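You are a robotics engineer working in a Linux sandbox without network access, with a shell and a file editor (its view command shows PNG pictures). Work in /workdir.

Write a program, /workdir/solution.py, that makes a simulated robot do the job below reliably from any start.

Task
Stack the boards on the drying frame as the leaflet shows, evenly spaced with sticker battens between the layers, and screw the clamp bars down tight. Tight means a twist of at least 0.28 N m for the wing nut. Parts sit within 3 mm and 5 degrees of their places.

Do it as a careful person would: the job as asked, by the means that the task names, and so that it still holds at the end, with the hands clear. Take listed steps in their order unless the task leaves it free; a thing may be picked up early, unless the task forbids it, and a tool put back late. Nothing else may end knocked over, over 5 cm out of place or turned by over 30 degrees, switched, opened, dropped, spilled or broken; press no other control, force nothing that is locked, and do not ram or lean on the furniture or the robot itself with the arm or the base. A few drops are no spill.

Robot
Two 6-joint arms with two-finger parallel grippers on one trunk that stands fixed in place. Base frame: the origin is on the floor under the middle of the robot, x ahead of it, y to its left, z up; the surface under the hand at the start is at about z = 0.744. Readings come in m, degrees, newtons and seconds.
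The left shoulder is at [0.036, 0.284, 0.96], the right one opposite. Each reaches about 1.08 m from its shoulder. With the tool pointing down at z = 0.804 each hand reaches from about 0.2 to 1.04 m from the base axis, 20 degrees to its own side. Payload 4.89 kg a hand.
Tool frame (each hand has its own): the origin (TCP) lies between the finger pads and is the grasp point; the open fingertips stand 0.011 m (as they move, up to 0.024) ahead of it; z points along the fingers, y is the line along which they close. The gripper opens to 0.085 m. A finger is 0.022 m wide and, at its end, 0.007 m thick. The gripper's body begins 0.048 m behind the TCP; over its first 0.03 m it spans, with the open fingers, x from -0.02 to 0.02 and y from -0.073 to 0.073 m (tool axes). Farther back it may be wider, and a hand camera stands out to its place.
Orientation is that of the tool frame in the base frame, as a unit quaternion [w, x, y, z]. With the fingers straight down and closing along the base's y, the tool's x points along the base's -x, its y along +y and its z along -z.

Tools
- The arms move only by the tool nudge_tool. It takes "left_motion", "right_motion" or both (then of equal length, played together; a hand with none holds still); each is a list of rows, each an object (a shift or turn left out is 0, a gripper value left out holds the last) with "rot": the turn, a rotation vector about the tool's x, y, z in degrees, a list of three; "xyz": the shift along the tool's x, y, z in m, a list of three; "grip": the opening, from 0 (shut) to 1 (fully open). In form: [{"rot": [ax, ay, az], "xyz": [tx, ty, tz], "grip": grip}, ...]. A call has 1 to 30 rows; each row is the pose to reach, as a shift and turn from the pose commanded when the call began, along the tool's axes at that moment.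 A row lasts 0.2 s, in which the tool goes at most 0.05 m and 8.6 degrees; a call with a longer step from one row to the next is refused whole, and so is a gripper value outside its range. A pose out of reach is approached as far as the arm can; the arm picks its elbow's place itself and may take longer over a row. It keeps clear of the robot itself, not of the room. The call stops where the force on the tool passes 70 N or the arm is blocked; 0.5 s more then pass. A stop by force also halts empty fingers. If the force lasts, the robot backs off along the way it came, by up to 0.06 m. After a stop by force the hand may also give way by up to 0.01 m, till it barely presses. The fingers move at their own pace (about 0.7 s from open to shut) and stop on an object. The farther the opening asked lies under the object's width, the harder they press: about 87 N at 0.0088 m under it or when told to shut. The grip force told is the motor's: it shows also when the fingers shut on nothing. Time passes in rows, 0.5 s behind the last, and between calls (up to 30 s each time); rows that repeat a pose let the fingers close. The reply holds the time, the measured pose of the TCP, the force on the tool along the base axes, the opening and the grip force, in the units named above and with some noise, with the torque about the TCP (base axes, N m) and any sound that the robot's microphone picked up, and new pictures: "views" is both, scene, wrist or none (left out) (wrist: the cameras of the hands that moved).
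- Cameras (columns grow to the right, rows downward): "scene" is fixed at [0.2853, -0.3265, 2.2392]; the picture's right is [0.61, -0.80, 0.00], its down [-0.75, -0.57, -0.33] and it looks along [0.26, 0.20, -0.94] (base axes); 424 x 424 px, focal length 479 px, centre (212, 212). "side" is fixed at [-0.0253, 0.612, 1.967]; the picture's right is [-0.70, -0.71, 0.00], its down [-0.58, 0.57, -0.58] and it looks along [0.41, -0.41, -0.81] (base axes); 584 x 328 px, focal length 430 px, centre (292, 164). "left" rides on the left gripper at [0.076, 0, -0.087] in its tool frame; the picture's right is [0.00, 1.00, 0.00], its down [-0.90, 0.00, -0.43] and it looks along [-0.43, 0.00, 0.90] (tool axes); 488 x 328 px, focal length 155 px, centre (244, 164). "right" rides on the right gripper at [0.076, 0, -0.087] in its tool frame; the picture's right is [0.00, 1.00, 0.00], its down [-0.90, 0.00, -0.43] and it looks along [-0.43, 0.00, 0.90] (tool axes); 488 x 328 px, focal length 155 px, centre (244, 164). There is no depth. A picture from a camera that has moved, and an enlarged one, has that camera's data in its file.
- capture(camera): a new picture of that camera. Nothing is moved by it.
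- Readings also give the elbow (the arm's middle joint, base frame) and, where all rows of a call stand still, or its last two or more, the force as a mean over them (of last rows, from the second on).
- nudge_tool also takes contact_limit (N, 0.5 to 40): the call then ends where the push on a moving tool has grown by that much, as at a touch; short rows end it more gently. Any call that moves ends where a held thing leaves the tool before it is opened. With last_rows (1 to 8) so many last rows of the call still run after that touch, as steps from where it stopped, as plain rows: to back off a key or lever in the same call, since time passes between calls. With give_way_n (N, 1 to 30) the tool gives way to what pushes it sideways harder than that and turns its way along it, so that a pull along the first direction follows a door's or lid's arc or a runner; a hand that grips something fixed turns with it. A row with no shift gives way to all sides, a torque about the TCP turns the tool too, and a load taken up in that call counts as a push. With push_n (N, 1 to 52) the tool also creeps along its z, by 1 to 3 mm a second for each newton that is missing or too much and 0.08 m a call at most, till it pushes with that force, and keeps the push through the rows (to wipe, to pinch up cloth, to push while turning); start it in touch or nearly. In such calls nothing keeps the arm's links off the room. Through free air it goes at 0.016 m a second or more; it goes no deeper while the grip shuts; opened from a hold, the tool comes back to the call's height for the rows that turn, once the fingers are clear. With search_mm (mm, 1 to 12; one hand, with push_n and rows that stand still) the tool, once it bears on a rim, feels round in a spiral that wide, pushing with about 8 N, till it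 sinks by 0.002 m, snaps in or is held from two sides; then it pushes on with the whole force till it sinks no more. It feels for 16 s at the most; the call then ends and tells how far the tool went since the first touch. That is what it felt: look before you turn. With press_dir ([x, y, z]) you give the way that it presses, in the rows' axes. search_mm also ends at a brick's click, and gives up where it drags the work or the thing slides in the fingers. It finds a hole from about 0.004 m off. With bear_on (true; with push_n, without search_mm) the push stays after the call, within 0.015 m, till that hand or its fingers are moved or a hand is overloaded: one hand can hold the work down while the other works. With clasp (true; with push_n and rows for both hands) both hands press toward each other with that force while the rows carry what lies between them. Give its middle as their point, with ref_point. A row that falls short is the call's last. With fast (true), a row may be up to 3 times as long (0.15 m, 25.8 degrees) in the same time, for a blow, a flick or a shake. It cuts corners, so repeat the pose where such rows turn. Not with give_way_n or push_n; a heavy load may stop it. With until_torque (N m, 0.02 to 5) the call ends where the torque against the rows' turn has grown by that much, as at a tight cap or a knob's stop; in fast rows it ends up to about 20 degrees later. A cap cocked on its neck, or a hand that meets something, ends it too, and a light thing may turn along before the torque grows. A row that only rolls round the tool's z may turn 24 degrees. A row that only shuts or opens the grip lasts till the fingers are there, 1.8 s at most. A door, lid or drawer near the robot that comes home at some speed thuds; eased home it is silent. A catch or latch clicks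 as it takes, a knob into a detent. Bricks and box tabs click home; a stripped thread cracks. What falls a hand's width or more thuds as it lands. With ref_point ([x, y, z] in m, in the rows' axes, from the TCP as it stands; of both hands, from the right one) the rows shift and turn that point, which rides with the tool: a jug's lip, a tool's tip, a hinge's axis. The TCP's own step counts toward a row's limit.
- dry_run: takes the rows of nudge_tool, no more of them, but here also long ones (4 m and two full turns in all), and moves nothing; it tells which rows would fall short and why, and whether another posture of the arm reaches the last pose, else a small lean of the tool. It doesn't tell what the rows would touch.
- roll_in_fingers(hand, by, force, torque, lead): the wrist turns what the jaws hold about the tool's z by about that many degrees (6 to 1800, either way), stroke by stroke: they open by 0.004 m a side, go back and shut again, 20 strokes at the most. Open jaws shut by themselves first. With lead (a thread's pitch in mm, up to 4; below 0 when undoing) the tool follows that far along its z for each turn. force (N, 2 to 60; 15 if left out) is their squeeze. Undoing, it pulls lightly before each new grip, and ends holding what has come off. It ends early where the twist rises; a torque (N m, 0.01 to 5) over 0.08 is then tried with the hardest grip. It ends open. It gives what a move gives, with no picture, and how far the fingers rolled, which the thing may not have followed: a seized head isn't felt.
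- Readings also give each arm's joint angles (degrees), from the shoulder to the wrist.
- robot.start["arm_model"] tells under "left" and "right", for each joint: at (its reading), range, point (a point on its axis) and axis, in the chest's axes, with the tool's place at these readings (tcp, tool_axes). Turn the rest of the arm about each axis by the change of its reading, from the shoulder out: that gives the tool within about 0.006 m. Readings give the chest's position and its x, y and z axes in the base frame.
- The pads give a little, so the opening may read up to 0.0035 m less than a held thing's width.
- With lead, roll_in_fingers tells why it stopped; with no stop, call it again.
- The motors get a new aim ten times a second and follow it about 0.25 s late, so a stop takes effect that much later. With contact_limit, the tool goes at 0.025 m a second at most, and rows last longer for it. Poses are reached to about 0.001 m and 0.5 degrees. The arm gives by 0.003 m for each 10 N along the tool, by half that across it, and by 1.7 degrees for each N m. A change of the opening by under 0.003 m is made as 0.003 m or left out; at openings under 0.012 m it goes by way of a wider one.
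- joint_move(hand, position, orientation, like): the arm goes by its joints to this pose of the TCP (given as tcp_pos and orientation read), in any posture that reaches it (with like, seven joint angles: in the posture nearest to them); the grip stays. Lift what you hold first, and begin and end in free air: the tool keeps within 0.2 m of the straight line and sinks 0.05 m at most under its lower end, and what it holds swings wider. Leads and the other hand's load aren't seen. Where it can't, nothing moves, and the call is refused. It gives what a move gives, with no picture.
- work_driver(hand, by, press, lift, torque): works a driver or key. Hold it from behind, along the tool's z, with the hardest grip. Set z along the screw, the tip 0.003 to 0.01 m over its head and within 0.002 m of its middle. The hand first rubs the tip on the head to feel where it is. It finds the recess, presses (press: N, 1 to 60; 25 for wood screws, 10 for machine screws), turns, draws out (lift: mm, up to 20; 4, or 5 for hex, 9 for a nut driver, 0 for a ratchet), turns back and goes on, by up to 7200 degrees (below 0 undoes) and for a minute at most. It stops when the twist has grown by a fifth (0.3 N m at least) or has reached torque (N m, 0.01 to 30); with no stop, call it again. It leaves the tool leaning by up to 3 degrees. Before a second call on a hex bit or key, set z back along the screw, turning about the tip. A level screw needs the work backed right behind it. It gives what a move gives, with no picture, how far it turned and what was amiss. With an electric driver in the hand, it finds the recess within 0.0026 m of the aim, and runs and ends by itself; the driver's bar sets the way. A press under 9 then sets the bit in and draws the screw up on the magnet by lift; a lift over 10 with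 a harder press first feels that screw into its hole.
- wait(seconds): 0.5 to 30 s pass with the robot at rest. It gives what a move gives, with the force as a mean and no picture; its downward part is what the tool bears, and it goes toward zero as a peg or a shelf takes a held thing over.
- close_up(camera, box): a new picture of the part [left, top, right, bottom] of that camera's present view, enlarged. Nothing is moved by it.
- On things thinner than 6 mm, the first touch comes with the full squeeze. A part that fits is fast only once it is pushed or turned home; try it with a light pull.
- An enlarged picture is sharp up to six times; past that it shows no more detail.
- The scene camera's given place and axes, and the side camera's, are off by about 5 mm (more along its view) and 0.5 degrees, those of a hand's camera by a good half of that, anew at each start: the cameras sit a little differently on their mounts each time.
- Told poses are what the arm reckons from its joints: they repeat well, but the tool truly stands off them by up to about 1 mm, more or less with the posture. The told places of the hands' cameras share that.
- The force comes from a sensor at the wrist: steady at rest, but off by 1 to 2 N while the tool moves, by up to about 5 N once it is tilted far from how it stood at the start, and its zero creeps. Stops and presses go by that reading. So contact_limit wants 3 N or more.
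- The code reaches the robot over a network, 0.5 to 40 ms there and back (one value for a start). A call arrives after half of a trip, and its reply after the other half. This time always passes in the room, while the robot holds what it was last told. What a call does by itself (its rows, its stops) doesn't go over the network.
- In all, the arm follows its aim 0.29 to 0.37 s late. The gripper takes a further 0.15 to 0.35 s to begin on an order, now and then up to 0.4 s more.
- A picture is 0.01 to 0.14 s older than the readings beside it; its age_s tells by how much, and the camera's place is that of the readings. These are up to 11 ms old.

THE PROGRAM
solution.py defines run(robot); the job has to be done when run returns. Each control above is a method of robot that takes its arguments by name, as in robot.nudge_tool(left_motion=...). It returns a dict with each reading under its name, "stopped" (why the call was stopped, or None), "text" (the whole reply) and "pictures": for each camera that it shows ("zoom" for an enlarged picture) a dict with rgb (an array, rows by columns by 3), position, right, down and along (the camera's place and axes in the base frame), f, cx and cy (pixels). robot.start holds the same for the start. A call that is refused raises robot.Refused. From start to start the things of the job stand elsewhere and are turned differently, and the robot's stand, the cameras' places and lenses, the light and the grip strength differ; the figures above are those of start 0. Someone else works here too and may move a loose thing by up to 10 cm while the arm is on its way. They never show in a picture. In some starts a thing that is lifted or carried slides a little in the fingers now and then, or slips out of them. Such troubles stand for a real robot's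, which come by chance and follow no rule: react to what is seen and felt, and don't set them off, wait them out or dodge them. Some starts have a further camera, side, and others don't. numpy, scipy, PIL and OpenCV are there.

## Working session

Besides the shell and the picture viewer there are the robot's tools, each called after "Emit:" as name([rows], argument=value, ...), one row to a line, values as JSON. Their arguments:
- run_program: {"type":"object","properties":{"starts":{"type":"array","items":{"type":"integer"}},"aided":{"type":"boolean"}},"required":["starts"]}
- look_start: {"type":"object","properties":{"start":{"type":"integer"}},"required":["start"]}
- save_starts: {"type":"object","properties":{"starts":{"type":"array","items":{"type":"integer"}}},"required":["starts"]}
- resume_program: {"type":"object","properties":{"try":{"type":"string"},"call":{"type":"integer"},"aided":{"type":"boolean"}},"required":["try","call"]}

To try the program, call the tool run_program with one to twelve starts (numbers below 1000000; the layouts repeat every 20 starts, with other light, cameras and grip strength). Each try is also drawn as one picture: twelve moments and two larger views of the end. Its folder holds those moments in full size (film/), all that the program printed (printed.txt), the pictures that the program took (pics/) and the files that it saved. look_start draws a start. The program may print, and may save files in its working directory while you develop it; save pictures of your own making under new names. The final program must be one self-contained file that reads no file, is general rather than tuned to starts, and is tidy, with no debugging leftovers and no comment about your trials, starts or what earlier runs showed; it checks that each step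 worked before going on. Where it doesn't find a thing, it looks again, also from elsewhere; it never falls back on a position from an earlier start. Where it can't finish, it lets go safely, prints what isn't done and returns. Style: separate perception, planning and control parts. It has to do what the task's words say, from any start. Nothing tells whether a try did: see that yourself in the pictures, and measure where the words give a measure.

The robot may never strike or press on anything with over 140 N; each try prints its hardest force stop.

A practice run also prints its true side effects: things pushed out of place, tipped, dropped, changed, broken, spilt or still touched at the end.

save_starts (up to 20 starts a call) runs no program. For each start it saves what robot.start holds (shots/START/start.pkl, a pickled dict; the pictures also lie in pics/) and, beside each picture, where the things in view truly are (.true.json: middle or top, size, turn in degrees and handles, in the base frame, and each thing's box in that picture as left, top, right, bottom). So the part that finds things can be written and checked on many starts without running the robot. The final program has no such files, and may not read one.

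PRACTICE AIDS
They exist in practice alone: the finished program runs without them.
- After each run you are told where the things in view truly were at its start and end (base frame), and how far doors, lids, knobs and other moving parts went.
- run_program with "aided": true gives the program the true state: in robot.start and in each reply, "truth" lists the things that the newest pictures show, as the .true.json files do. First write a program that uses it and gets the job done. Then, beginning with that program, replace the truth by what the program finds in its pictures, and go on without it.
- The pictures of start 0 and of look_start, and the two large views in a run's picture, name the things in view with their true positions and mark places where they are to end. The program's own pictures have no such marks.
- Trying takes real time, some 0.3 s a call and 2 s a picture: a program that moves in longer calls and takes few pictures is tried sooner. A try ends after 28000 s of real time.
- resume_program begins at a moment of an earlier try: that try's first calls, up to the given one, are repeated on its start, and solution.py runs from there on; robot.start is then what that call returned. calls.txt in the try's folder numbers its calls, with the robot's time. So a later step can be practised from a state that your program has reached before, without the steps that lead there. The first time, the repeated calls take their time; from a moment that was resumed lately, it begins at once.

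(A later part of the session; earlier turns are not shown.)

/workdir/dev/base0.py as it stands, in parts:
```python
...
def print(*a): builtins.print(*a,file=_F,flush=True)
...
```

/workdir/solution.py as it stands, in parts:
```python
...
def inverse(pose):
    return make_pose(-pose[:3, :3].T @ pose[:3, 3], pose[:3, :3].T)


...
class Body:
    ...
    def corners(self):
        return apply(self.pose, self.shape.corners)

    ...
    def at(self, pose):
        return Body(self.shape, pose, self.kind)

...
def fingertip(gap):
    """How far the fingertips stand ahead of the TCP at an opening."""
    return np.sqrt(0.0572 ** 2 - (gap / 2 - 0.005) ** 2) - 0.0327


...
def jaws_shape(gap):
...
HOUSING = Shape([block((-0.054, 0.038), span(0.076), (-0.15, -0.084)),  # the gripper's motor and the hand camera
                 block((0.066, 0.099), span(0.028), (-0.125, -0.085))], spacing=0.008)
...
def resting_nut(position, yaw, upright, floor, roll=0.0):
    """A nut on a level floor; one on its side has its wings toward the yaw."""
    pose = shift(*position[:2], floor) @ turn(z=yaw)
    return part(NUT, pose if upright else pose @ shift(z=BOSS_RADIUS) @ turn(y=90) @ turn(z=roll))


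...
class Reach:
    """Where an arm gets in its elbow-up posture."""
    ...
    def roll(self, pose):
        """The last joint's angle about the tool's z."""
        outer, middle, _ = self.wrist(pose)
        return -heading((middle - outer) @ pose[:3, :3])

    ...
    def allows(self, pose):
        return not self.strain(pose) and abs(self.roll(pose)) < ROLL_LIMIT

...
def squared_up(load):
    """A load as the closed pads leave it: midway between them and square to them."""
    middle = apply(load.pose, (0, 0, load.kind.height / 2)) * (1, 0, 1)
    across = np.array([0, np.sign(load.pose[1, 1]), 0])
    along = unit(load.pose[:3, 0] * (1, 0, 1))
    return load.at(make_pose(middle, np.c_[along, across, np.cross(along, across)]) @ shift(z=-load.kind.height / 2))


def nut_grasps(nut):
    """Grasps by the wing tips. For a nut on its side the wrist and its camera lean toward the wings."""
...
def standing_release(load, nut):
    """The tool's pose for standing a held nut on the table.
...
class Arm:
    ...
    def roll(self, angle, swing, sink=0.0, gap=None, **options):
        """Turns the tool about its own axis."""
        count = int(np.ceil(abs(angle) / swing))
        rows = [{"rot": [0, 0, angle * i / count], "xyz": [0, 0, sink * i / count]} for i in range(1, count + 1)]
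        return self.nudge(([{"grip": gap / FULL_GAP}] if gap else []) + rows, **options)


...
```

```bash
cd /workdir && cat src/h_job.py; cat dev/build.sh dev/debug.py dev/pic.py
```

```text
# ======================================================================================
# The job
# ======================================================================================

class GiveUp(Exception):
    pass


class Job:
    def __init__(self, robot):
        self.robot = robot
        self.arms = [Arm(robot, "right"), Arm(robot, "left")]
        self.scene = Camera(robot, "scene")
        self.palette = Palette()
        self.frame = None
        self.table = 0.744
        self.stacked = []
        self.loose = []

    @property
    def stack(self):
        return [self.frame] + [body.carried_by(self.frame.pose) for body in self.stacked]

    @property
    def ceiling(self):
        return self.table + ROD_TOP + 0.03

    def travel(self, arm, goal, gap=None):
        for other in self.arms:
            if other is not arm:
                self.park(other)
        arm.go(arm.reach.route(arm.aim, goal, self.ceiling, arm.load), gap)

    def park(self, arm):
        if flat_distance(arm.pose, arm.rest_pose) > 0.02:
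            arm.go(arm.reach.route(arm.aim, arm.rest_pose, self.ceiling, arm.load))

    def reaches(self, arm, poses):
        return arm.can_follow([arm.reach.route(start, goal, self.ceiling) for start, goal in zip([arm.aim] + poses, poses)])

    def hover(self, arm, point, yaw, height=0.25, back=0.0):
        self.travel(arm, arm.reach.lookout(point + height * UP, yaw, arm.aim, back))
        if not arm.load and arm.gap < 0.08:
            arm.set_gap(FULL_GAP)

    def lookouts(self):
        for arm in self.arms:
            self.park(arm)
        yield self.scene.tiles(), WORK_AREA
        for arm in self.arms:
            for x, y in ((0.35, 0.4), (0.7, 0.4), (0.7, 0.1), (0.35, 0.1)):
                spot = np.array([x, y * np.sign(arm.reach.base[1]), self.table])
                self.hover(arm, spot, 180, 0.36)
                yield [arm.camera.view_of(spot[None], 0.3)], area_round(spot, 0.4)

    def survey(self):
        for views, area in self.lookouts():
            fit = find_frame(views, area, self.table)
            if fit and fit.support > 0.55:
                break
        seen = self.frame = fit.body
        for arm in self.arms:
            self.calibrate(arm)
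        self.scene.correction = shift(*views[0].pose[:3, :3].T @ (self.frame.position - seen.position))
        finds = find_planks([view.corrected(self.scene.correction) for view in views], area, self.table, self.palette, self.stack)
        self.palette.learn([find for find in finds if find.merit > 0.17])
        self.loose = [find.body for find in finds if find.merit > 0.15]
        nuts = find_nuts([view.corrected(self.scene.correction) for view in views], area, self.table, self.stack)
        self.loose += [find.body for find in nuts[:4]]
        self.table_top = cv2.convexHull(np.vstack([body.corners for body in self.loose + [self.frame]])[:, :2].astype(np.float32))
        log("loose", len(self.loose), [(round(f.merit, 2), f.body.position[:2]) for f in nuts])

    def calibrate(self, arm):
        side = np.sign(arm.reach.base[1])
        views = []
        for yaw, pitch, distance, aside in ((180 - 80 * side, 0, 0.24, 0), (180, 0, 0.27, 0.12), (180, -22, 0.22, 0), (180, 0, 0.19, -0.08),
                                            (180 + 80 * side, 20, 0.21, 0), (180 + 80 * side, -18, 0.24, 0)):
            pose = tool_down(self.frame.position + 0.06 * UP, yaw) @ turn(y=pitch) @ shift(-0.02, side * aside, -distance)
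            self.travel(arm, arm.reach.within(pose))
            views.append(arm.camera.view_of(self.frame.corners, 0.02))
        fit = find_frame(views[1:2], area_round(self.frame.position, 0.3), self.table)
        fit = calibrate_camera(views, fit.body)
        log("calibrated", arm.name, fit.support, fit.body.position, heading(fit.body.pose[:, 0]), fit.correction[:3, 3], rotation_vector(fit.correction))
        if fit.support < 0.65:
            raise Setback("calibration")
        arm.camera.correction = arm.camera.correction @ fit.correction
        self.frame, self.table = fit.body, fit.body.position[2]

    def locate_frame(self, arm):
        view = arm.camera.view_of(self.frame.corners, 0.02)
        if arm.load:
            view.screens.append(arm.held)
        fit = fit_edges([view], self.frame, freedom_of(0.002, 0, 0.5), self.stack[1:])
        log("  frame", round(fit.support, 2), delta(self.frame.pose, fit.body.pose))
        if fit.support < 0.55:
            raise Setback("the frame is not where it was")
        self.frame = fit.body
        return view

    def note(self, finds, views, area):
        def covered(body):
            return share_shown(views, body, self.stack) > 0.95 and (body.corners[:, :2] > area[0]).all() and (body.corners[:, :2] < area[1]).all()
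        found = [find.body for find in finds if find.whole and find.merit > 0.15]
        hinted = [find.body for find in finds]
        self.loose = found + [body for body in self.loose if body.kind is NUT or not any(overlap(body, other) for other in found)
                              and (not covered(body) or any(overlap(body, other) for other in hinted))]
        return found

    def hints(self, kind):
        yield from sorted((body for body in self.loose if body.kind is kind), key=lambda b: (flat_distance(b.pose, self.busy().pose)))
        for views, area in self.lookouts():
            finds = find_planks(views, area, self.table, self.palette, self.stack)
            self.note(finds, views, area)
            yield from (find.body for find in finds if find.body.kind is kind)

    def busy(self):
        return max(self.arms, key=lambda arm: flat_distance(arm.pose, arm.rest_pose))

    def nearest_arm(self, position):
        return min(self.arms, key=lambda arm: np.linalg.norm(position - arm.reach.base))

    def inspect(self, arm, hint):
        for _ in range(3):
            self.hover(arm, hint.position, heading(hint.pose[:, 0]), 0.26)
            views, area = [arm.camera.view_of(hint.corners, 0.04)], area_round(hint.position, 0.28)
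            finds = find_planks(views, area, self.table, self.palette, self.stack)
            self.note(finds, views, area)
            finds = [find for find in finds if find.body.kind is hint.kind]
            if not finds:
                return None
            find = min(finds, key=lambda find: flat_distance(find.body.pose, hint.pose))
            log("  inspect", hint.kind.name, hint.position, "->", find.body.position, round(heading(find.body.pose[:, 0]), 1), round(find.merit, 2), find.whole)
            if find.whole and flat_distance(find.body.pose, hint.pose) < 0.03:
                return find.body
            hint = find.body
        return None

    def plan_grasp(self, arm, body, slot):
        obstacles = self.stack + [other for other in self.loose if other is not body and flat_distance(other.pose, body.pose) < 0.4]
        options = []
        for grasp in timber_grasps(body.kind):
            pose = body.pose @ grasp.hold
            if options and grasp.cost > min(o[0] for o in options) + 3: break
            if not (arm.reach.allows(pose) and arm.reach.allows(raised(pose, 0.04))):
                continue
            load = squared_up(body.at(inverse(grasp.hold)))
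            goal = self.plan_release(arm, load, slot, pose)
            if goal is None:
                continue
            room = room_for_hand(arm.reach, pose, grasp.opening, obstacles, self.table)
            cost = grasp.cost + max(0, 0.002 - room) / 0.001 + abs(arm.reach.roll(pose) - arm.reach.roll(arm.aim)) / 300
            options.append((cost, room, grasp, pose, goal))
        for cost, room, grasp, pose, goal in sorted(options, key=lambda o: o[0]):
            if self.reaches(arm, [pose, goal]):
                log("  grasp", round(cost, 2), "room", round(room, 4), grasp.hold[:3, 3], grasp.hold[:3, 2], grasp.opening, "roll", round(arm.reach.roll(pose)), round(arm.reach.roll(goal)))
                return grasp
        raise Setback("no grasp")

    def plan_release(self, arm, load, slot, start):
        poses = [self.frame.pose @ slot.pose @ turn(z=flip) @ inverse(load.pose) for flip in (0, 180)]
        poses = [pose for pose in poses if arm.reach.allows(pose) and arm.reach.allows(raised(pose, 0.12))]
        return min(poses, key=lambda pose: abs(arm.reach.roll(pose) - arm.reach.roll(start)) + 0.3 * abs(arm.reach.roll(pose)), default=None)

    def pick(self, arm, body, grasp):
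        pose = body.pose @ grasp.hold
        self.travel(arm, raised(pose, 0.04), grasp.opening)
        view = arm.camera.view_of(body.corners, 0.02)
        fit = fit_edges([view], body, (0, 0.002, 0, 0, 0, 0.5) if body.kind is not NUT else freedom_of(0.001, 0.001), self.stack)
        log("  still there", round(fit.support, 2), delta(body.pose, fit.body.pose))
        if fit.support < 0.5 or flat_distance(fit.body.pose, body.pose) > 0.003:
            raise Setback(f"the {body.kind.name} is no longer where it was")
        if not (arm.lower_to(pose[2, 3], 0.0035)):
            raise Setback("the fingers met something")
        arm.trim(pose)
        arm.take(body)
        self.loose = [other for other in self.loose if other is not body]

    def check_load(self, arm):
        held = arm.held
        view = arm.camera.view_of(held.points, 0.015)
        if held.kind is NUT:
            fit = fit_edges([view], held, (0.002, 0.0003, 0.002, 1, 6, 3))
        else:
            fit = fit_edges([view], held, (0.003 * (held.kind not in BOARDS), 0.0005, 0.002, 0.3, 2, 0.3))
        log("  load", round(fit.support, 2), delta(held.pose, fit.body.pose), "gap", arm.gap)
        if fit.support > 0.5:
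            arm.load = fit.body.carried_by(inverse(arm.pose))

    def place(self, arm, slot):
        goal = self.plan_release(arm, arm.load, slot, arm.aim)
        height = ROD_TOP - slot.pose[2, 3]
        self.travel(arm, arm.reach.within(shift(*(self.frame.position - goal[:3, 3]) * (0.6, 0.6, 0)) @ raised(goal, height + 0.06)))
        self.locate_frame(arm)
        self.check_load(arm)
        over = 0.025 if slot.kind in BOARDS else height + 0.008
        arm.move(raised(self.plan_release(arm, arm.load, slot, arm.aim), height + 0.03))
        arm.move(raised(self.plan_release(arm, arm.load, slot, arm.aim), over), pace=0.02)
        self.check_load(arm)
        goal = self.plan_release(arm, arm.load, slot, arm.aim)
        arm.trim(raised(goal, over))
        if slot.kind not in BOARDS:
            f0, t0 = arm.force, arm.torque
            ok = arm.lower_to(arm.pose[2, 3] - 0.018, 0.0015)
            log("  entry", ok, arm.force - f0, arm.torque - t0)
            self.check_load(arm)
            if not ok:
                raise Setback("no entry")
            over -= 0.018
        ok = arm.lower_to(goal[2, 3] + 0.003, 0.005, 8)
        log("  down", ok, arm.force, arm.torque, delta(goal, arm.pose))
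        if slot.kind in BOARDS:
            arm.trim(raised(goal, 0.003))
        ok = arm.lower_to(goal[2, 3] - 0.0005, 0.001)
        log("  seat", ok, arm.force, arm.torque, delta(goal, arm.pose))
        arm.let_go(0.0025)
        arm.move(raised(arm.aim, 0.025), pace=0.01)

    def lay(self, slot):
        log("LAY", slot.kind.name, slot.position)
        for hint in self.hints(slot.kind):
            arm = self.nearest_arm(hint.position)
            body = self.inspect(arm, hint)
            if body:
                break
        else:
            raise GiveUp("not found")
        self.pick(arm, body, self.plan_grasp(arm, body, slot))
        self.check_load(arm)
        arm.move(raised(arm.aim, 0.04), pace=0.012)
        self.check_load(arm)
        self.place(arm, slot)
        self.stacked.append(slot)
        self.hover(arm, self.frame.position + slot.position[2] * UP, heading(arm.aim[:, 0]), 0.25)
        view = self.locate_frame(arm)
        for body in self.stack[1:]:
            if body.position[2] > self.table + slot.position[2] - 0.001:
                fit = fit_edges([view], body, (0.003, 0.002, 0, 0, 0, 1), [self.frame])
                log("  RESULT", round(fit.support, 2), delta(body.pose, fit.body.pose))

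    def inspect_nut(self, arm, hint):
        self.hover(arm, hint.position, heading(arm.aim[:, 0]), 0.22, 0.05)
        views = [arm.camera.view_of(hint.corners, 0.12)]
        finds = find_nuts(views, area_round(hint.position, 0.15), self.table, self.stack)
        self.loose = [body for body in self.loose if body.kind is not NUT or flat_distance(body.pose, hint.pose) > 0.1
                      and all(flat_distance(body.pose, find.body.pose) > 0.02 for find in finds)] + [find.body for find in finds]
        if not finds:
            raise Setback("no nut")
        nut = min((find.body for find in finds), key=lambda body: flat_distance(body.pose, hint.pose))
        fit = fit_resting_nut([arm.camera.view_of(nut.corners, 0.02)], nut, self.table, self.stack)
        log("  nut", [round(f.merit, 2) for f in finds], stands_upright(nut), nut.position, round(fit.support, 2), delta(nut.pose, fit.body.pose))
        nut.pose = fit.body.pose
        return nut

    def plan_nut_grasp(self, arm, nut, obstacles):
        options = []
        for grasp in nut_grasps(nut):
            pose = nut.pose @ grasp.hold
            if arm.reach.allows(pose):
                room = room_for_hand(arm.reach, pose, grasp.opening, obstacles, self.table)
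                options.append((grasp.cost + max(0, 0.002 - room) / 0.001 + abs(arm.reach.roll(pose)) / 300, room, grasp))
        for cost, room, grasp in sorted(options, key=lambda o: o[0]):
            if self.reaches(arm, [nut.pose @ grasp.hold]):
                log("  nut grasp", round(cost, 2), round(room, 4), round(arm.reach.roll(nut.pose @ grasp.hold)))
                return grasp
        raise Setback("no nut grasp")

    def stand_nut(self, arm):
        obstacles = self.stack + self.loose
        here = arm.pose[:2, 3]
        spots = [here + 0.025 * np.array(step) for step in itertools.product(range(-12, 13), repeat=2)]
        for spot in sorted(spots, key=lambda spot: np.linalg.norm(spot - here)):
            point = np.array([[*spot, self.table + 0.005]])
            if cv2.pointPolygonTest(self.table_top, tuple(spot), True) < 0.03 or min(b.clearance(point)[0] for b in obstacles) < 0.06:
                continue
            nuts = [resting_nut(spot, yaw, True, self.table) for yaw in range(0, 360, 30)]
            for nut in sorted(nuts, key=lambda nut: abs(arm.reach.roll(standing_release(arm.load, nut)) - arm.reach.roll(arm.aim))):
                goal = standing_release(arm.load, nut)
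                if arm.reach.allows(goal) and room_for_hand(arm.reach, goal, 0.06, obstacles, self.table) > 0.015 and self.reaches(arm, [goal]):
                    log("  stand", spot, goal[:3, 2], round(arm.reach.roll(goal)))
                    self.travel(arm, raised(goal, 0.015))
                    self.check_load(arm)
                    ok = arm.lower_to(goal[2, 3], 0.0015)
                    log("  stood", ok, arm.force, delta(goal, arm.pose))
                    arm.let_go(0.008)
                    arm.camera.view_of(nut.corners, 0.03)
                    arm.move(raised(arm.aim @ shift(z=-0.01), 0.03), pace=0.01)
                    return nut
        raise GiveUp("no spot")

    def screw_on(self, rod):
        seat = apply(self.frame.pose, (*rod, STACK_TOP))
        arm = self.arms[int(seat[1] > self.frame.position[1])]
        log("NUT", rod, arm.name)
        nut = min((body for body in self.loose if body.kind is NUT), key=lambda body: np.linalg.norm(body.position - arm.reach.base))
        for _ in range(4):
            nut = self.inspect_nut(arm, nut)
            self.pick(arm, nut, self.plan_nut_grasp(arm, nut, self.stack + [b for b in self.loose if b is not nut]))
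            self.check_load(arm)
            arm.move(raised(arm.aim, 0.04), pace=0.012)
            self.check_load(arm)
            if stands_upright(nut):
                break
            nut = self.stand_nut(arm)
        else:
            raise GiveUp("nut will not stand")

        def over_rod(height):
            pose = tool_down(apply(self.frame.pose, (*rod, ROD_TOP + height)), 180)
            return pose @ turn(z=-160 - arm.reach.roll(pose)) @ shift(*-arm.load.position)
        self.hover(arm, (seat + self.frame.position + STACK_TOP * UP) / 2, heading(over_rod(0)[:, 0]) - 40, 0.2)
        self.locate_frame(arm)
        self.travel(arm, over_rod(0.008))
        self.check_load(arm)
        arm.trim(over_rod(0.004))
        ok = arm.lower_to(over_rod(-0.006)[2, 3], 0.001, 4)
        log("  on rod", ok, arm.force, arm.held.position - apply(self.frame.pose, (*rod, ROD_TOP)))
        arm.roll(250, 8.4, push_n=4, until_torque=0.25, ref_point=(arm.load.position * (1, 1, 0)).tolist())
        log("  started", arm.force, arm.torque, arm.held.position - apply(self.frame.pose, (*rod, ROD_TOP)))
        arm.aim = arm.pose
        arm.follow(straight_path(arm.aim, raised(arm.aim, 0.004), 0.001))
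        log("  pulled", arm.force, arm.torque, arm.held.position - apply(self.frame.pose, (*rod, ROD_TOP)))
        arm.follow(straight_path(arm.aim, raised(arm.aim, -0.0028), 0.001))
        log("  eased", arm.force, arm.torque, arm.held.position - apply(self.frame.pose, (*rod, ROD_TOP)))
        centre = arm.held.position
        arm.let_go(0.006)
        arm.trim(shift(*(centre - arm.pose[:3, 3])[:2]) @ arm.pose)
        for k in range(26):
            arm.roll(-180, 22.5, gap=0.054)
            stopped = arm.roll(180, 15 if k < 12 else 6.3, sink=0.000625, gap=0.036, until_torque=0.15)
            log("  stroke", k, round(arm.reach.roll(arm.pose), 1), arm.force, arm.torque, arm.gap, arm.pose[:3, 3] - seat)
            if stopped:
                break
        for k in range(14):
            if abs(arm.torque[2]) > 0.55: break
            arm.roll(4, 2)
            log("  tighten", round(arm.reach.roll(arm.pose), 1), arm.force, arm.torque, arm.gap)
        arm.set_gap(0.054)
        arm.camera.view_of(seat[None], 0.04)
        arm.move(raised(arm.aim, 0.03), pace=0.01)

    def work(self):
        self.survey()
        for layer in LAYERS:
            for slot in layer:
                for attempt in range(4):
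                    try:
                        self.lay(slot)
                        break
                    except Setback as setback:
                        log("SETBACK", setback)
                        self.scene.view_of(self.frame.corners, 0.3)
                        if self.busy().load: raise GiveUp("holding")
                else:
                    raise GiveUp("tries")
        for rod in RODS:
            for attempt in range(3):
                try:
                    self.screw_on(rod)
                    break
                except Setback as setback:
                    log("SETBACK", setback)
                    self.scene.view_of(self.frame.corners, 0.3)
                    if self.busy().load: raise GiveUp("holding")
        for arm in self.arms:
            self.park(arm)


def run(robot):
    try:
        Job(robot).work()
    except GiveUp as reason:
        print("Not done:", reason)
#!/bin/bash
cd /workdir; cat src/*.py dev/debug.py $1 > solution.py; python3 -c "import solution"


# ---- development wrapper ----
import pickle as _pickle, time as _time, traceback as _tb
np.set_printoptions(precision=4, suppress=True, linewidth=220, legacy='1.25')
_OUT=None; _REC=[]; _CLOCK=[0]
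def log(*a): print(f'[{len(_REC)} {_CLOCK[0]:.0f}s]',*a,file=_OUT,flush=True)
def delta(a,b):
    d=inverse(a)@b; return f'{np.round(d[:3,3]*1000,1)}mm {np.round(rotation_vector(d),2)}deg'
class _Rec:
    def __init__(s,robot): s._r=robot; s.start=robot.start; s.Refused=robot.Refused
    def __getattr__(s,n):
        def f(**k):
            try: r=getattr(s._r,n)(**k)
            except s.Refused as e:
                _REC.append((n,k,str(e))); log('REFUSED',n,e); raise
            q=dict(r); q['pictures']={c:{a:b for a,b in p.items() if a!='rgb'} for c,p in r.get('pictures',{}).items()}
            _REC.append((n,k,q)); _CLOCK[0]=r.get('clock',_CLOCK[0])
            x=[l for l in r['text'].split('\n') if not l.startswith(('left_','right_','chest','clock')) and 'joints allow' not in l and 'mean' not in l]
            if n!='close_up' and x and 'every row' not in r['text']: log('    ~',' | '.join(x).replace("the force on the tool changed by as much as was asked; the commanded pose now lies on the row's line, as far along as the tool got","touch")[:260])
            return r
        return f
_run=run
def run(robot):
    global _OUT
    if not getattr(robot,'replaying',0) is True: _OUT=open('out.txt','w')
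    t=_time.time()
    try: _run(_Rec(robot))
    except Exception:
        log(_tb.format_exc()); raise
    finally:
        log('END real',round(_time.time()-t),'cpu',round(_time.process_time()))
        if _OUT: _pickle.dump((robot.start,_REC),open('rec.pkl','wb'))
#!/usr/bin/env python3
# pic.py run cols width index...   (index = call count as in out.txt; the close_up at or before it)
import sys,pickle,glob,cv2,numpy as np
run=glob.glob(f'/workdir/runs/{sys.argv[1]}')[0]; cols,w=int(sys.argv[2]),int(sys.argv[3])
_,R=pickle.load(open(run+'/rec.pkl','rb')); F=sorted(glob.glob(run+'/pics/*_zoom.png'),key=lambda f:int(f.split('/')[-1].split('_')[0]))
idx=[i+1 for i,r in enumerate(R) if r[0]=='close_up' and not isinstance(r[2],str)]
ims=[]
for a in sys.argv[4:]:
    ks=[k for k,i in enumerate(idx) if int(a.split('-')[0])<=i<=int(a.split('-')[1])] if '-' in a else [max(k for k,i in enumerate(idx) if i<=int(a))]
    for k in ks:
        im=cv2.imread(F[k]); im=cv2.resize(im,None,fx=w/im.shape[1],fy=w/im.shape[1],interpolation=cv2.INTER_CUBIC); cv2.putText(im,str(idx[k]),(2,14),0,0.5,(0,255,255)); ims.append(im)
h=max(i.shape[0] for i in ims); out=np.zeros((h*-(-len(ims)//cols),w*cols,3),np.uint8)
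for n,i in enumerate(ims): out[n//cols*h:n//cols*h+i.shape[0],n%cols*w:n%cols*w+i.shape[1]]=i
cv2.imwrite('/workdir/tmp/a.png',out)
```

```bash
cd /workdir && ls runs runs/013_start2 && tail -40 runs/013_start2/out.txt && cat runs/013_start2/out.txt | head -80
```

```text
runs:
002_start2
003_start2
004_start2
004_start3
004_start6
005_start2
006_start2
007_start2
010_start21
010_start24
010_start26
010_start27
010_start28
010_start30
010_start31
010_start33
010_start34
010_start35
010_start39
010_start53
011_start2
012_start2
013_start2

runs/013_start2:
calls.txt
film
film.png
out.txt
pics
printed.txt
rec.pkl
solution.py
[430 646s]   RESULT 0.84 [-0.4  0.8  0. ]mm [0.   0.   0.11]deg
[430 646s]   RESULT 1.0 [-0.   0.4  0. ]mm [ 0.    0.   -0.04]deg
[430 646s] LAY clamp bar [-0.11   0.     0.128]
[432 650s]   inspect clamp bar [ 0.8806 -0.35    0.7396] -> [ 0.8801 -0.3498  0.7396] 88.8 0.4 True
[433 650s]   grasp 1.24 room 0.0016 [-0.025   0.      0.0304] [ 0.  0. -1.] 0.039 roll -95 16
[435 654s]   still there 0.86 [-0.  0.  0.]mm [ 0.    0.   -0.03]deg
[439 660s]   load 0.99 [-0.9  0.6  0.5]mm [-0.07 -0.46  0.07]deg gap 0.0321
[441 662s]   load 1.0 [ 0.3 -0.3 -0.6]mm [ 0.04  0.45 -0.07]deg gap 0.0321
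[443 666s]   frame 0.88 [-0.2 -0.   0. ]mm [0.   0.   0.05]deg
[444 666s]   load 0.96 [-0.4 -0.2 -1.3]mm [ 0.05  0.53 -0.02]deg gap 0.0321
[447 669s]   load 0.97 [-0.5 -0.1 -0.2]mm [-0.01  0.23  0.03]deg gap 0.0321
[450 674s]   entry True [-0.1  0.2  0.4] [-0.04 -0.01  0.02]
[451 674s]   load 0.97 [0.2 0.1 0.5]mm [-0.01 -0.24 -0.03]deg gap 0.0321
[452 676s]   down True [-0.7 -0.6  1.7] [ 0.08 -0.1   0.  ] [-0.5 -0.2 -3.1]mm [-0.02  0.32 -0.02]deg
[453 678s]   seat True [-0.7 -0.2  1.1] [ 0.04 -0.11  0.  ] [-0.2 -0.5  0.5]mm [-0.02  0.32 -0.02]deg
[458 684s]   frame 0.88 [0.  0.2 0. ]mm [0.   0.   0.05]deg
[458 684s]   RESULT 0.94 [-0.4 -0.3  0. ]mm [0.   0.   0.05]deg
[458 684s] LAY clamp bar [0.11  0.    0.128]
[460 688s]   inspect clamp bar [ 0.8239 -0.3892  0.7396] -> [ 0.8237 -0.389   0.7396] 88.2 0.39 True
[461 688s]   grasp 0.01 room 0.03 [0.025  0.     0.0304] [ 0. -0. -1.] 0.046 roll 86 32
[463 692s]   still there 0.96 [-0.  -0.5  0. ]mm [ 0.    0.   -0.01]deg
[468 699s]   load 0.99 [ 0.4 -0.2 -0.7]mm [ 0.04 -0.08 -0.14]deg gap 0.0321
[470 700s]   load 0.97 [-0.1  0.3  0.6]mm [-0.03  0.05  0.  ]deg gap 0.0321
[472 705s]   frame 0.86 [-0.3  0.   0. ]mm [0.   0.   0.02]deg
[473 705s]   load 0.97 [ 0.2 -0.4 -1.1]mm [ 0.07 -0.59 -0.08]deg gap 0.0321
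[476 707s]   load 0.99 [-0.3  0.   0.3]mm [0.02 0.42 0.05]deg gap 0.0321
[478 712s]   entry True [-0.1  0.  -0.2] [-0.02 -0.01  0.01]
[479 712s]   load 1.0 [0.2 0.  0.2]mm [ 0.02  0.14 -0.01]deg gap 0.0321
[480 714s]   down True [-1.1 -0.4  1. ] [ 0.06 -0.17  0.01] [-0.1 -0.1 -2.2]mm [-0.02  0.14 -0.  ]deg
[481 715s]   seat True [-1.2 -0.7  1.2] [ 0.1  -0.18  0.02] [0.  0.1 0.1]mm [-0.02  0.14 -0.  ]deg
[486 722s]   frame 0.91 [-0.1 -0.   0. ]mm [ 0.    0.   -0.05]deg
[486 722s]   RESULT 0.96 [-0.6 -0.4  0. ]mm [0.   0.   0.09]deg
[486 722s]   RESULT 0.94 [-0.5  0.2  0. ]mm [0.   0.   0.09]deg
[486 722s] NUT (-0.11, -0.105) right
[489 724s]   nut [0.86, 0.83] False [ 0.484  -0.2029  0.7486] 0.97 [-0.   0.1 -0. ]mm [ 0.03 -0.    3.56]deg
[490 724s]   nut grasp 1.29 0.0033 88
[492 729s]   still there 0.92 [-0.7 -0.5  0.3]mm [0. 0. 0.]deg
[497 737s]   load 0.95 [-0.6 -0.1  0.2]mm [-0.29 -0.03 -3.38]deg gap 0.042
[499 738s]   load 0.97 [-0.  -0.5 -0.1]mm [-0.11 -0.05  0.11]deg gap 0.042
[499 738s] END real 505 cpu 50
[19 32s] calibrated right 0.8837991416534708 [ 0.6667 -0.0232  0.7395] 88.85609590115477 [-0.0012 -0.0055  0.0126] [-0.2529 -0.3563 -0.1839]
[34 64s] calibrated left 0.8526213687842225 [ 0.6671 -0.0233  0.7396] 88.92812309703659 [-0.0001  0.0006 -0.0014] [-0.0337  0.0297  0.0723]
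[34 64s] loose 19 [(0.83, array([ 0.4836, -0.2022])), (0.83, array([0.4485, 0.0415])), (0.82, array([ 0.5555, -0.2161])), (0.77, array([ 0.4514, -0.0169])), (0.59, array([0.2214, 0.0012]))]
[34 64s] LAY dark board [0.    0.    0.046]
[36 77s]   inspect dark board [0.78   0.3107 0.7396] -> [0.7787 0.3104 0.7396] 89.0 0.69 True
[37 77s]   grasp 1.02 room 0.0018 [-0.     -0.      0.0282] [ 0.  0. -1.] 0.049 roll -87 -115
[39 82s]   still there 1.0 [-0.  -0.1  0. ]mm [ 0.    0.   -0.11]deg
[42 88s]   load 1.0 [-0.   0.   0.4]mm [-0.   -0.38 -0.14]deg gap 0.042
[44 89s]   load 1.0 [-0.  -0.3 -0.1]mm [0.02 0.2  0.02]deg gap 0.042
[46 93s]   frame 0.85 [-0.1 -0.1  0. ]mm [0.   0.   0.02]deg
[47 93s]   load 1.0 [-0.   0.5 -1. ]mm [-0.04  0.52 -0.05]deg gap 0.042
[50 96s]   load 1.0 [ 0.  -0.1  0.8]mm [ 0.01 -0.17  0.07]deg gap 0.042
[51 98s]   down True [ 0.4  0.1 -0.1] [0.   0.05 0.01] [-0.1 -0.2 -3.6]mm [ 0.01 -0.15  0.02]deg
[53 101s]   seat True [0.4 0.  0.9] [-0.14 -0.02  0.06] [ 0.  -0.1 -0.1]mm [ 0.09  0.09 -0.06]deg
[58 107s]   frame 0.85 [-0.   0.1  0. ]mm [ 0.    0.   -0.03]deg
[58 107s]   RESULT 0.98 [0.  0.1 0. ]mm [0.   0.   0.08]deg
[58 107s] LAY dark board [0.    0.062 0.046]
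[60 110s]   inspect dark board [0.4767 0.3512 0.7396] -> [0.4753 0.3491 0.7396] 85.3 0.62 True
[61 110s]   grasp 0.0 room 0.0104 [-0.     -0.      0.0282] [ 0.  0. -1.] 0.056 roll -76 -117
[63 115s]   still there 0.98 [ 0.  -0.2  0. ]mm [0.   0.   0.08]deg
[68 123s]   load 1.0 [ 0. -0. -1.]mm [ 0.    0.25 -0.03]deg gap 0.042
[70 124s]   load 1.0 [ 0.  -0.1  0.6]mm [ 0.01 -0.07 -0.02]deg gap 0.042
[72 129s]   frame 0.85 [-0.  -0.2  0. ]mm [0.   0.   0.08]deg
[73 129s]   load 1.0 [ 0.   0.3 -0.1]mm [-0.03  0.    0.14]deg gap 0.042
[76 132s]   load 1.0 [-0.  -0.2  0.7]mm [ 0.02 -0.27  0.03]deg gap 0.042
[78 135s]   down True [ 0.1 -0.2 -0.5] [0.01 0.01 0.01] [ 0.1 -0.3 -3. ]mm [-0.08  0.05  0.02]deg
[79 136s]   seat True [ 0.2 -1.1  2.2] [0.23 0.08 0.05] [ 0.  -0.4 -0.2]mm [-0.24 -0.11  0.02]deg
[84 143s]   frame 0.78 [ 0.2 -0.1  0. ]mm [ 0.    0.   -0.08]deg
[84 143s]   RESULT 0.99 [-0.1  0.4  0. ]mm [0.  0.  0.1]deg
[84 143s]   RESULT 0.98 [0.2 0.1 0. ]mm [0.   0.   0.01]deg
[84 143s] LAY dark board [ 0.    -0.062  0.046]
[88 155s]   inspect dark board [ 0.456  -0.4415  0.7396] -> [ 0.4578 -0.4417  0.7396] 86.8 0.69 True
[89 155s]   grasp 0.0 room 0.0048 [-0.     -0.      0.0282] [ 0.  0. -1.] 0.056 roll -110 -68
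[91 159s]   still there 1.0 [-0.   0.4  0. ]mm [0.   0.   0.06]deg
[96 167s]   load 1.0 [ 0.   0.2 -0.4]mm [-0.02 -0.33 -0.31]deg gap 0.042
[98 168s]   load 1.0 [-0.   0.2 -0. ]mm [-0.02  0.43 -0.04]deg gap 0.042
[100 173s]   frame 0.86 [-0.2  0.4  0. ]mm [ 0.   0.  -0.1]deg
[101 173s]   load 0.99 [ 0.  -0.2 -0.3]mm [ 0.02  0.34 -0.01]deg gap 0.042
[104 176s]   load 0.98 [-0. -0.  1.]mm [ 0.   -0.21  0.05]deg gap 0.042
[107 180s]   down True [-0.4 -0.5 -0.2] [ 0.06 -0.07  0.02] [-0.   0.5 -3.2]mm [ 0.01 -0.33  0.02]deg
[110 184s]   seat True [-0.8  0.1  1.8] [-0.09 -0.11  0.01] [-0.1  0.2 -0.1]mm [ 0.1   0.24 -0.06]deg
[115 191s]   frame 0.78 [ 0.3 -0.1  0. ]mm [0.   0.   0.04]deg
[115 191s]   RESULT 0.99 [0.1 0.6 0. ]mm [0.   0.   0.15]deg
[115 191s]   RESULT 0.93 [0.3 0.3 0. ]mm [0.   0.   0.07]deg
[115 191s]   RESULT 0.97 [-0.6  0.6  0. ]mm [0. 0. 0.]deg
[115 191s] LAY sticker batten [-0.11   0.     0.064]
[117 194s]   inspect sticker batten [ 0.6733 -0.3487  0.7396] -> [ 0.6746 -0.3491  0.7396] 87.8 0.37 True
[118 194s]   grasp 0.01 room 0.0027 [-0.025   0.      0.0271] [ 0.  0. -1.] 0.038 roll -96 16
[120 198s]   still there 0.81 [0.  0.4 0. ]mm [ 0.    0.   -0.01]deg
[125 206s]   load 0.89 [-0.1  0.6  2.2]mm [-0.04 -0.78  0.17]deg gap 0.024
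[127 207s]   load 1.0 [-0.1  0.  -0.6]mm [-0.01  0.02  0.09]deg gap 0.024
[129 211s]   frame 0.88 [-0.4  0.2  0. ]mm [ 0.    0.   -0.04]deg
[130 211s]   load 0.97 [-0.3 -0.2 -0.2]mm [ 0.03 -0.05 -0.05]deg gap 0.024
[133 214s]   load 0.96 [-0.1  0.1  0. ]mm [-0.01  0.19 -0.07]deg gap 0.024
[136 219s]   entry True [-0.4  0.7  0.3] [-0.09 -0.04  0.01]
[137 219s]   load 0.98 [ 0.6 -0.1 -0.1]mm [ 0.   -0.04 -0.07]deg gap 0.024
[138 224s]   down True [-1.2 -0.2  0.3] [ 0.02 -0.17  0.01] [-0.3  0.2 -3.1]mm [-0.07 -0.19 -0.06]deg
[139 226s]     ~ stopped in row 5 (right hand): touch
[140 227s]     ~ stopped in row 3 (right hand): touch
[141 228s]     ~ stopped in row 3 (right hand): touch
[142 230s]     ~ stopped in row 3 (right hand): touch
[142 230s]   seat False [-0.7 -0.2  0.4] [ 0.04 -0.19  0.01] [-0.9  0.5 -1.2]mm [ 0.04 -0.65  0.28]deg
[147 236s]   frame 0.82 [-0.1  0.1  0. ]mm [0.   0.   0.07]deg
[147 236s]   RESULT 0.99 [-0.9 -0.1  0. ]mm [ 0.    0.   -0.45]deg
[147 236s] LAY sticker batten [0.11  0.    0.064]
[149 240s]   inspect sticker batten [ 0.6026 -0.3734  0.7396] -> [ 0.6025 -0.3733  0.7396] 85.7 0.34 True
[150 240s]   grasp 0.01 room 0.0144 [0.025  0.     0.0271] [ 0. -0. -1.] 0.038 roll 88 32
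[152 244s]   still there 0.91 [ 0.  -0.7  0. ]mm [ 0.    0.   -0.07]deg
[157 251s]   load 0.97 [ 0.1 -0.1  1.6]mm [0.01 0.5  0.01]deg gap 0.024
[159 253s]   load 1.0 [-0.3 -0.1  0.1]mm [ 0.01 -0.05  0.01]deg gap 0.024
[161 257s]   frame 0.87 [ 0.2 -0.3  0. ]mm [ 0.  0. -0.]deg
[162 257s]   load 0.96 [-0.1 -0.3  0.1]mm [ 0.02  0.35 -0.03]deg gap 0.024
[165 260s]   load 0.99 [0.1 0.1 0.1]mm [-0.01  0.18 -0.  ]deg gap 0.024
[166 263s]   entry True [0.  0.2 0.4] [-0.03  0.    0.  ]
[167 263s]   load 0.98 [ 0.   0.1 -0.1]mm [ 0.   -0.18  0.  ]deg gap 0.024
[168 268s]   down True [-0.8 -0.2  0.7] [ 0.03 -0.12  0.01] [-0.   0.4 -3.3]mm [ 0.05 -0.14 -0.19]deg
[169 269s]   seat True [-0.8 -1.1  3.9] [ 0.13 -0.42 -0.01] [-0.1  0.5 -1.1]mm [ 0.04 -0.83 -0.19]deg
[174 276s]   frame 0.81 [-0.2  0.2  0. ]mm [ 0.    0.   -0.05]deg
[174 276s]   RESULT 1.0 [-1.1 -0.1  0. ]mm [ 0.    0.   -0.36]deg
[174 276s]   RESULT 0.99 [-0.6 -0.7  0. ]mm [0.   0.   0.19]deg
```

View /workdir/start0/pics/000_scene.png

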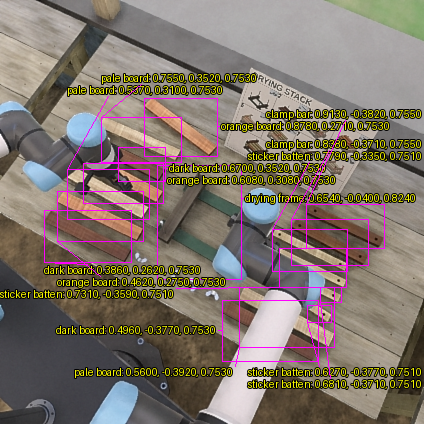

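```bash
cd /workdir && dev/build.sh && cat > dev/t5.py <<'EOF'
import sys; sys.path.insert(0,'/workdir')
from solution import *
import pickle
start,R=pickle.load(open('/workdir/runs/013_start2/rec.pkl','rb'))
reach=Reach(start['arm_model']['right'],start['chest position'])
table=0.7396
print(reach.tool_length,reach.wrist_link,reach.side_step, fingertip(0.042), fingertip(0.06))
nut=resting_nut((0.484,-0.2),30,False,table)
for g in nut_grasps(nut):
    pose=nut.pose@g.hold
    wrist,housing=reach.wrist(pose),Body(HOUSING,pose)
    print('grasp',g.cost,pose[:3,2],pose[:3,0],wrist[:,2]-table,housing.corners[:,2].min()-table, Body(jaws_shape(g.opening),pose).corners[:,2].min()-table)
    load=squared_up(nut.at(inverse(g.hold)))
    for yaw in range(0,360,60):
        goal=standing_release(load,resting_nut((0.484,-0.2),yaw,True,table))
        wrist,housing=reach.wrist(goal),Body(HOUSING,goal)
        print('   ',yaw,goal[:3,2],goal[:3,0],wrist[:,2]-table,housing.corners[:,2].min()-table,Body(jaws_shape(0.06),goal).corners[:,2].min()-table, reach.roll(goal), reach.allows(goal))
EOF
python3 dev/t5.py
```

```text
0.24198144 0.10007431999999995 0.13396112 0.022216664137582137 0.0187474489163457
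grasp 0 [-0.2962 -0.171  -0.9397] [ 0.8138  0.4698 -0.342 ] [0.2536 0.2867 0.2867] 0.07224559647829287 0.0035426251399235387
    0 [ 0.766   0.     -0.6428] [0.6428 0.     0.766 ] [0.1818 0.1069 0.1069] 0.03887042692551146 0.005765550889299864 -167.57180779636275 True
    60 [ 0.383   0.6634 -0.6428] [0.3214 0.5567 0.766 ] [0.1818 0.1524 0.1524] 0.03887042692551146 0.005765550889299864 112.53056322628348 True
    120 [-0.383   0.6634 -0.6428] [-0.3214  0.5567  0.766 ] [0.1818 0.242  0.242 ] 0.03887042692551146 0.005765550889299864 38.20421036272128 True
    180 [-0.766   0.     -0.6428] [-0.6428  0.      0.766 ] [0.1818 0.2582 0.2582] 0.03887042692551146 0.005765550889299864 5.030333634363089 True
    240 [-0.383  -0.6634 -0.6428] [-0.3214 -0.5567  0.766 ] [0.1818 0.2516 0.2516] 0.03887042692551146 0.005765550889299864 -24.354868682962138 True
    300 [ 0.383  -0.6634 -0.6428] [ 0.3214 -0.5567  0.766 ] [0.1818 0.1916 0.1916] 0.03887042692551146 0.005765550889299864 -82.67313590882858 True
grasp 0.6 [-0.2962 -0.171  -0.9397] [ 0.8138  0.4698 -0.342 ] [0.2536 0.2867 0.2867] 0.07224559647829287 0.0024659650767395735
    0 [ 0.766   0.     -0.6428] [0.6428 0.     0.766 ] [0.1818 0.1069 0.1069] 0.03887042692551146 0.005765550889299864 -167.57180779636275 True
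    60 [ 0.383   0.6634 -0.6428] [0.3214 0.5567 0.766 ] [0.1818 0.1524 0.1524] 0.03887042692551146 0.005765550889299864 112.53056322628348 True
    120 [-0.383   0.6634 -0.6428] [-0.3214  0.5567  0.766 ] [0.1818 0.242  0.242 ] 0.03887042692551146 0.005765550889299864 38.20421036272128 True
    180 [-0.766   0.     -0.6428] [-0.6428  0.      0.766 ] [0.1818 0.2582 0.2582] 0.03887042692551146 0.005765550889299864 5.030333634363089 True
    240 [-0.383  -0.6634 -0.6428] [-0.3214 -0.5567  0.766 ] [0.1818 0.2516 0.2516] 0.03887042692551146 0.005765550889299864 -24.354868682962138 True
    300 [ 0.383  -0.6634 -0.6428] [ 0.3214 -0.5567  0.766 ] [0.1818 0.1916 0.1916] 0.03887042692551146 0.005765550889299864 -82.67313590882858 True
grasp 1 [ 0. -0. -1.] [0.866 0.5   0.   ] [0.2662 0.2662 0.2662] 0.1082457004687355 0.004104144851967417
    0 [ 0.866  0.    -0.5  ] [0.5   0.    0.866] [0.1464 0.0611 0.0611] 0.020607667107909955 0.006473035012467987 -169.52823347837625 False
    60 [ 0.433  0.75  -0.5  ] [0.25  0.433 0.866] [0.1464 0.1145 0.1145] 0.020607667107909955 0.006473035012467987 111.56546960128591 True
    120 [-0.433  0.75  -0.5  ] [-0.25   0.433  0.866] [0.1464 0.2215 0.2215] 0.020607667107909955 0.006473035012467987 29.958426375415403 True
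    180 [-0.866  0.    -0.5  ] [-0.5    0.     0.866] [0.1464 0.2328 0.2328] 0.020607667107909955 0.006473035012467987 3.798931083522752 True
    240 [-0.433 -0.75  -0.5  ] [-0.25  -0.433  0.866] [0.1464 0.2284 0.2284] 0.020607667107909955 0.006473035012467987 -18.7375495310566 True
    300 [ 0.433 -0.75  -0.5  ] [ 0.25  -0.433  0.866] [0.1464 0.1671 0.1671] 0.020607667107909955 0.006473035012467987 -76.1718091736021 True
grasp 1.6 [ 0. -0. -1.] [0.866 0.5   0.   ] [0.2662 0.2662 0.2662] 0.1082457004687355 0.0029583871442145915
    0 [ 0.866  0.    -0.5  ] [0.5   0.    0.866] [0.1464 0.0611 0.0611] 0.020607667107909955 0.006473035012467987 -169.52823347837625 False
    60 [ 0.433  0.75  -0.5  ] [0.25  0.433 0.866] [0.1464 0.1145 0.1145] 0.020607667107909955 0.006473035012467987 111.56546960128591 True
    120 [-0.433  0.75  -0.5  ] [-0.25   0.433  0.866] [0.1464 0.2215 0.2215] 0.020607667107909955 0.006473035012467987 29.958426375415403 True
    180 [-0.866  0.    -0.5  ] [-0.5    0.     0.866] [0.1464 0.2328 0.2328] 0.020607667107909955 0.006473035012467987 3.798931083522752 True
    240 [-0.433 -0.75  -0.5  ] [-0.25  -0.433  0.866] [0.1464 0.2284 0.2284] 0.020607667107909955 0.006473035012467987 -18.7375495310566 True
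    300 [ 0.433 -0.75  -0.5  ] [ 0.25  -0.433  0.866] [0.1464 0.1671 0.1671] 0.020607667107909955 0.006473035012467987 -76.1718091736021 True
```

```bash
cd /workdir && head -12 runs/013_start2/calls.txt | cut -c1-200; tail -18 runs/013_start2/calls.txt | cut -c1-200; cat dev/base1.py; cat dev/off.py
```

```text
1 5.0 s nudge_tool
2 10.2 s nudge_tool
3 10.2 s close_up
4 10.3 s close_up
5 10.3 s close_up
6 10.3 s close_up
7 17.9 s nudge_tool
8 19.5 s nudge_tool
9 19.5 s close_up
10 22.9 s nudge_tool
11 22.9 s close_up
12 24.9 s nudge_tool
482 716.2 s nudge_tool
483 717.6 s nudge_tool
484 720.0 s nudge_tool
485 721.8 s nudge_tool
486 721.8 s close_up
487 724.5 s nudge_tool
488 724.5 s close_up
489 724.9 s close_up
490 724.9 s dry_run
491 729.4 s nudge_tool
492 729.4 s close_up
493 732.6 s nudge_tool
494 733.6 s nudge_tool
495 734.6 s nudge_tool
496 736.6 s nudge_tool
497 736.6 s close_up
498 738.3 s nudge_tool
499 738.3 s close_up
def extra(r):
    return [l for l in r['text'].split('\n') if not l.startswith(('left_','right_','chest','clock')) and 'joints allow' not in l]
class Rig2(Rig):
    def __init__(s,robot):
        super().__init__(robot); s.aim={h:(s.pos(h),s.R(h)) for h in('left','right')}
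    def err(s,h):
        p,R=s.aim[h]; return np.round((s.pos(h)-p)*1000,1), np.round(np.degrees(Rot.from_matrix(s.R(h)@R.T).as_rotvec()),2)
    def nudge(s,h,rows,**k):
        r=super().nudge(h,rows,**k); p,R=s.aim[h]; l=rows[-1]
        if r['stopped'] and 'measured one' in r['stopped'] or 'out of reach' in r['text']: s.aim[h]=(s.pos(h),s.R(h))
        elif r['stopped']:
            d=R@np.array(l.get('xyz',[0,0,0.])); d=d/max(1e-9,np.linalg.norm(d)); s.aim[h]=(p+d*(d@(s.pos(h)-p)),R)
        else:
            p=p+R@np.array(l.get('xyz',[0,0,0.])); R2=R@Rot.from_rotvec(np.radians(l.get('rot',[0,0,0.]))).as_matrix()
            if 'push_n' in k: p=p+R[:,2]*(R[:,2]@(s.pos(h)-p))
            s.aim[h]=(p,R2)
        return r
    def move(s,h,p=None,R=None,grip=None,step=0.04,astep=8,hold=1,**k):
        for it in range(5):
            p0,R0=s.aim[h]
            if p is None: p=p0
            if R is None: R=R0
            d=R0.T@(np.array(p)-p0); rv=np.degrees(Rot.from_matrix(R0.T@R).as_rotvec())
            n=max(1,int(np.ceil(max(np.linalg.norm(d)/step,np.linalg.norm(rv)/astep))))
            m=min(n,30-hold)
            rows=[{'xyz':list(d*i/n),'rot':list(rv*i/n)} for i in range(1,m+1)]
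            if grip is not None: rows[0]['grip']=grip
            rows+= [dict(rows[-1]) for _ in range(hold)]
            r=s.nudge(h,rows,**k)
            if m==n or r['stopped']: return r
    def sh(s,h,r,tag):
        print(tag,'t',s.st.get('clock'),'z',s.pos(h)[2],'err',*s.err(h),'F',s.st[h+'_contact_force'],'T',s.st[h+'_wrist_torque'],'gap',s.st[h+'_finger_gap'],s.st[h+'_gripper_force'],'j7',s.st[h+'_joint angles'][6],extra(r) or '')
import glob,pickle,time,sys
_src=''.join(open(f).read() for f in sorted(glob.glob('/workdir/src/*.py')))
open('/workdir/tmp/all_src.py','w').write(_src)
exec(compile(_src,'/workdir/tmp/all_src.py','exec'))
np.set_printoptions(precision=3, suppress=True, linewidth=200)
RUNS=[f'010_start{s}' for s in (21,24,26,27,28,30,31,33,34,35,39,53)]
def load(run):
    L=pickle.load(open(f'/workdir/runs/{run}/log.pkl','rb'))
    for p in L:
        if isinstance(p['right'],tuple):
            p['hands']={'left':p['left'],'right':p['right']}; p['right']=np.cross(p['down'],p['along'])
    try: T=pickle.load(open(f'/workdir/runs/{run}/truth.pkl','rb'))
    except Exception: T=None
    return {p['name']:p for p in L},T
def mkview(p,corr=np.eye(4)):
    sc=[]
    if p['cam'] in('left','right'):
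        t,R,g=p['hands'][p['cam']]; sc=[Body(jaws_shape(round(g,3)),make_pose(t,R))]
    return View(p,corr,sc)
def draw(v,bodies,k=2,col=(0,0,255)):
    im=cv2.resize(np.clip(v.image,0,255).astype(np.uint8),None,fx=k,fy=k,interpolation=cv2.INTER_CUBIC)[:,:,::-1].copy()
    for b in bodies:
        idx=b.shape.edges_seen_from(apply(inverse(b.pose),v.eye)); P=apply(b.pose,b.shape.points[idx]); P=P[v.shows(P,[o for o in bodies if o is not b])]
        for u in (v.project(P)+0.5)*k-0.5: cv2.circle(im,(int(u[0]*16),int(u[1]*16)),10,col,-1,cv2.LINE_AA,4)
    return im
def sheet(ims,cols,name='/workdir/tmp/a.png'):
    h=max(i.shape[0] for i in ims); w=max(i.shape[1] for i in ims)
    out=np.zeros((h*-(-len(ims)//cols),w*cols,3),np.uint8)
    for n,i in enumerate(ims): out[n//cols*h:n//cols*h+i.shape[0],n%cols*w:n%cols*w+i.shape[1]]=i
    cv2.imwrite(name,out)
try: CAL=pickle.load(open('/workdir/tmp/cal.pkl','rb'))
except Exception: pass
KINDS={k.name:k for k in (DARK,ORANGE,PALE,BATTEN,BAR)}
def truebodies(T): return [part(KINDS[t['name']],shift(*t['centre'][:2],t['foot_top_z'][0])@turn(z=t['yaw'])) for t in T if t['name'] in KINDS]
def scenecorr(L,run):
    vs=[mkview(L[f'scene{i}']) for i in range(4)]; F=Body(FRAME,CAL[run,'right'][0])
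    f=find_frame(vs,area_round(F.position,0.25),F.position[2])
    c=shift(*(vs[0].pose[:3,:3].T@(F.position-f.body.position)))
    return c@fit_edges([v.corrected(c) for v in vs],F,np.zeros(6),camera_freedom=freedom_of(0.002,0.003,0.7,0.03)).correction
```

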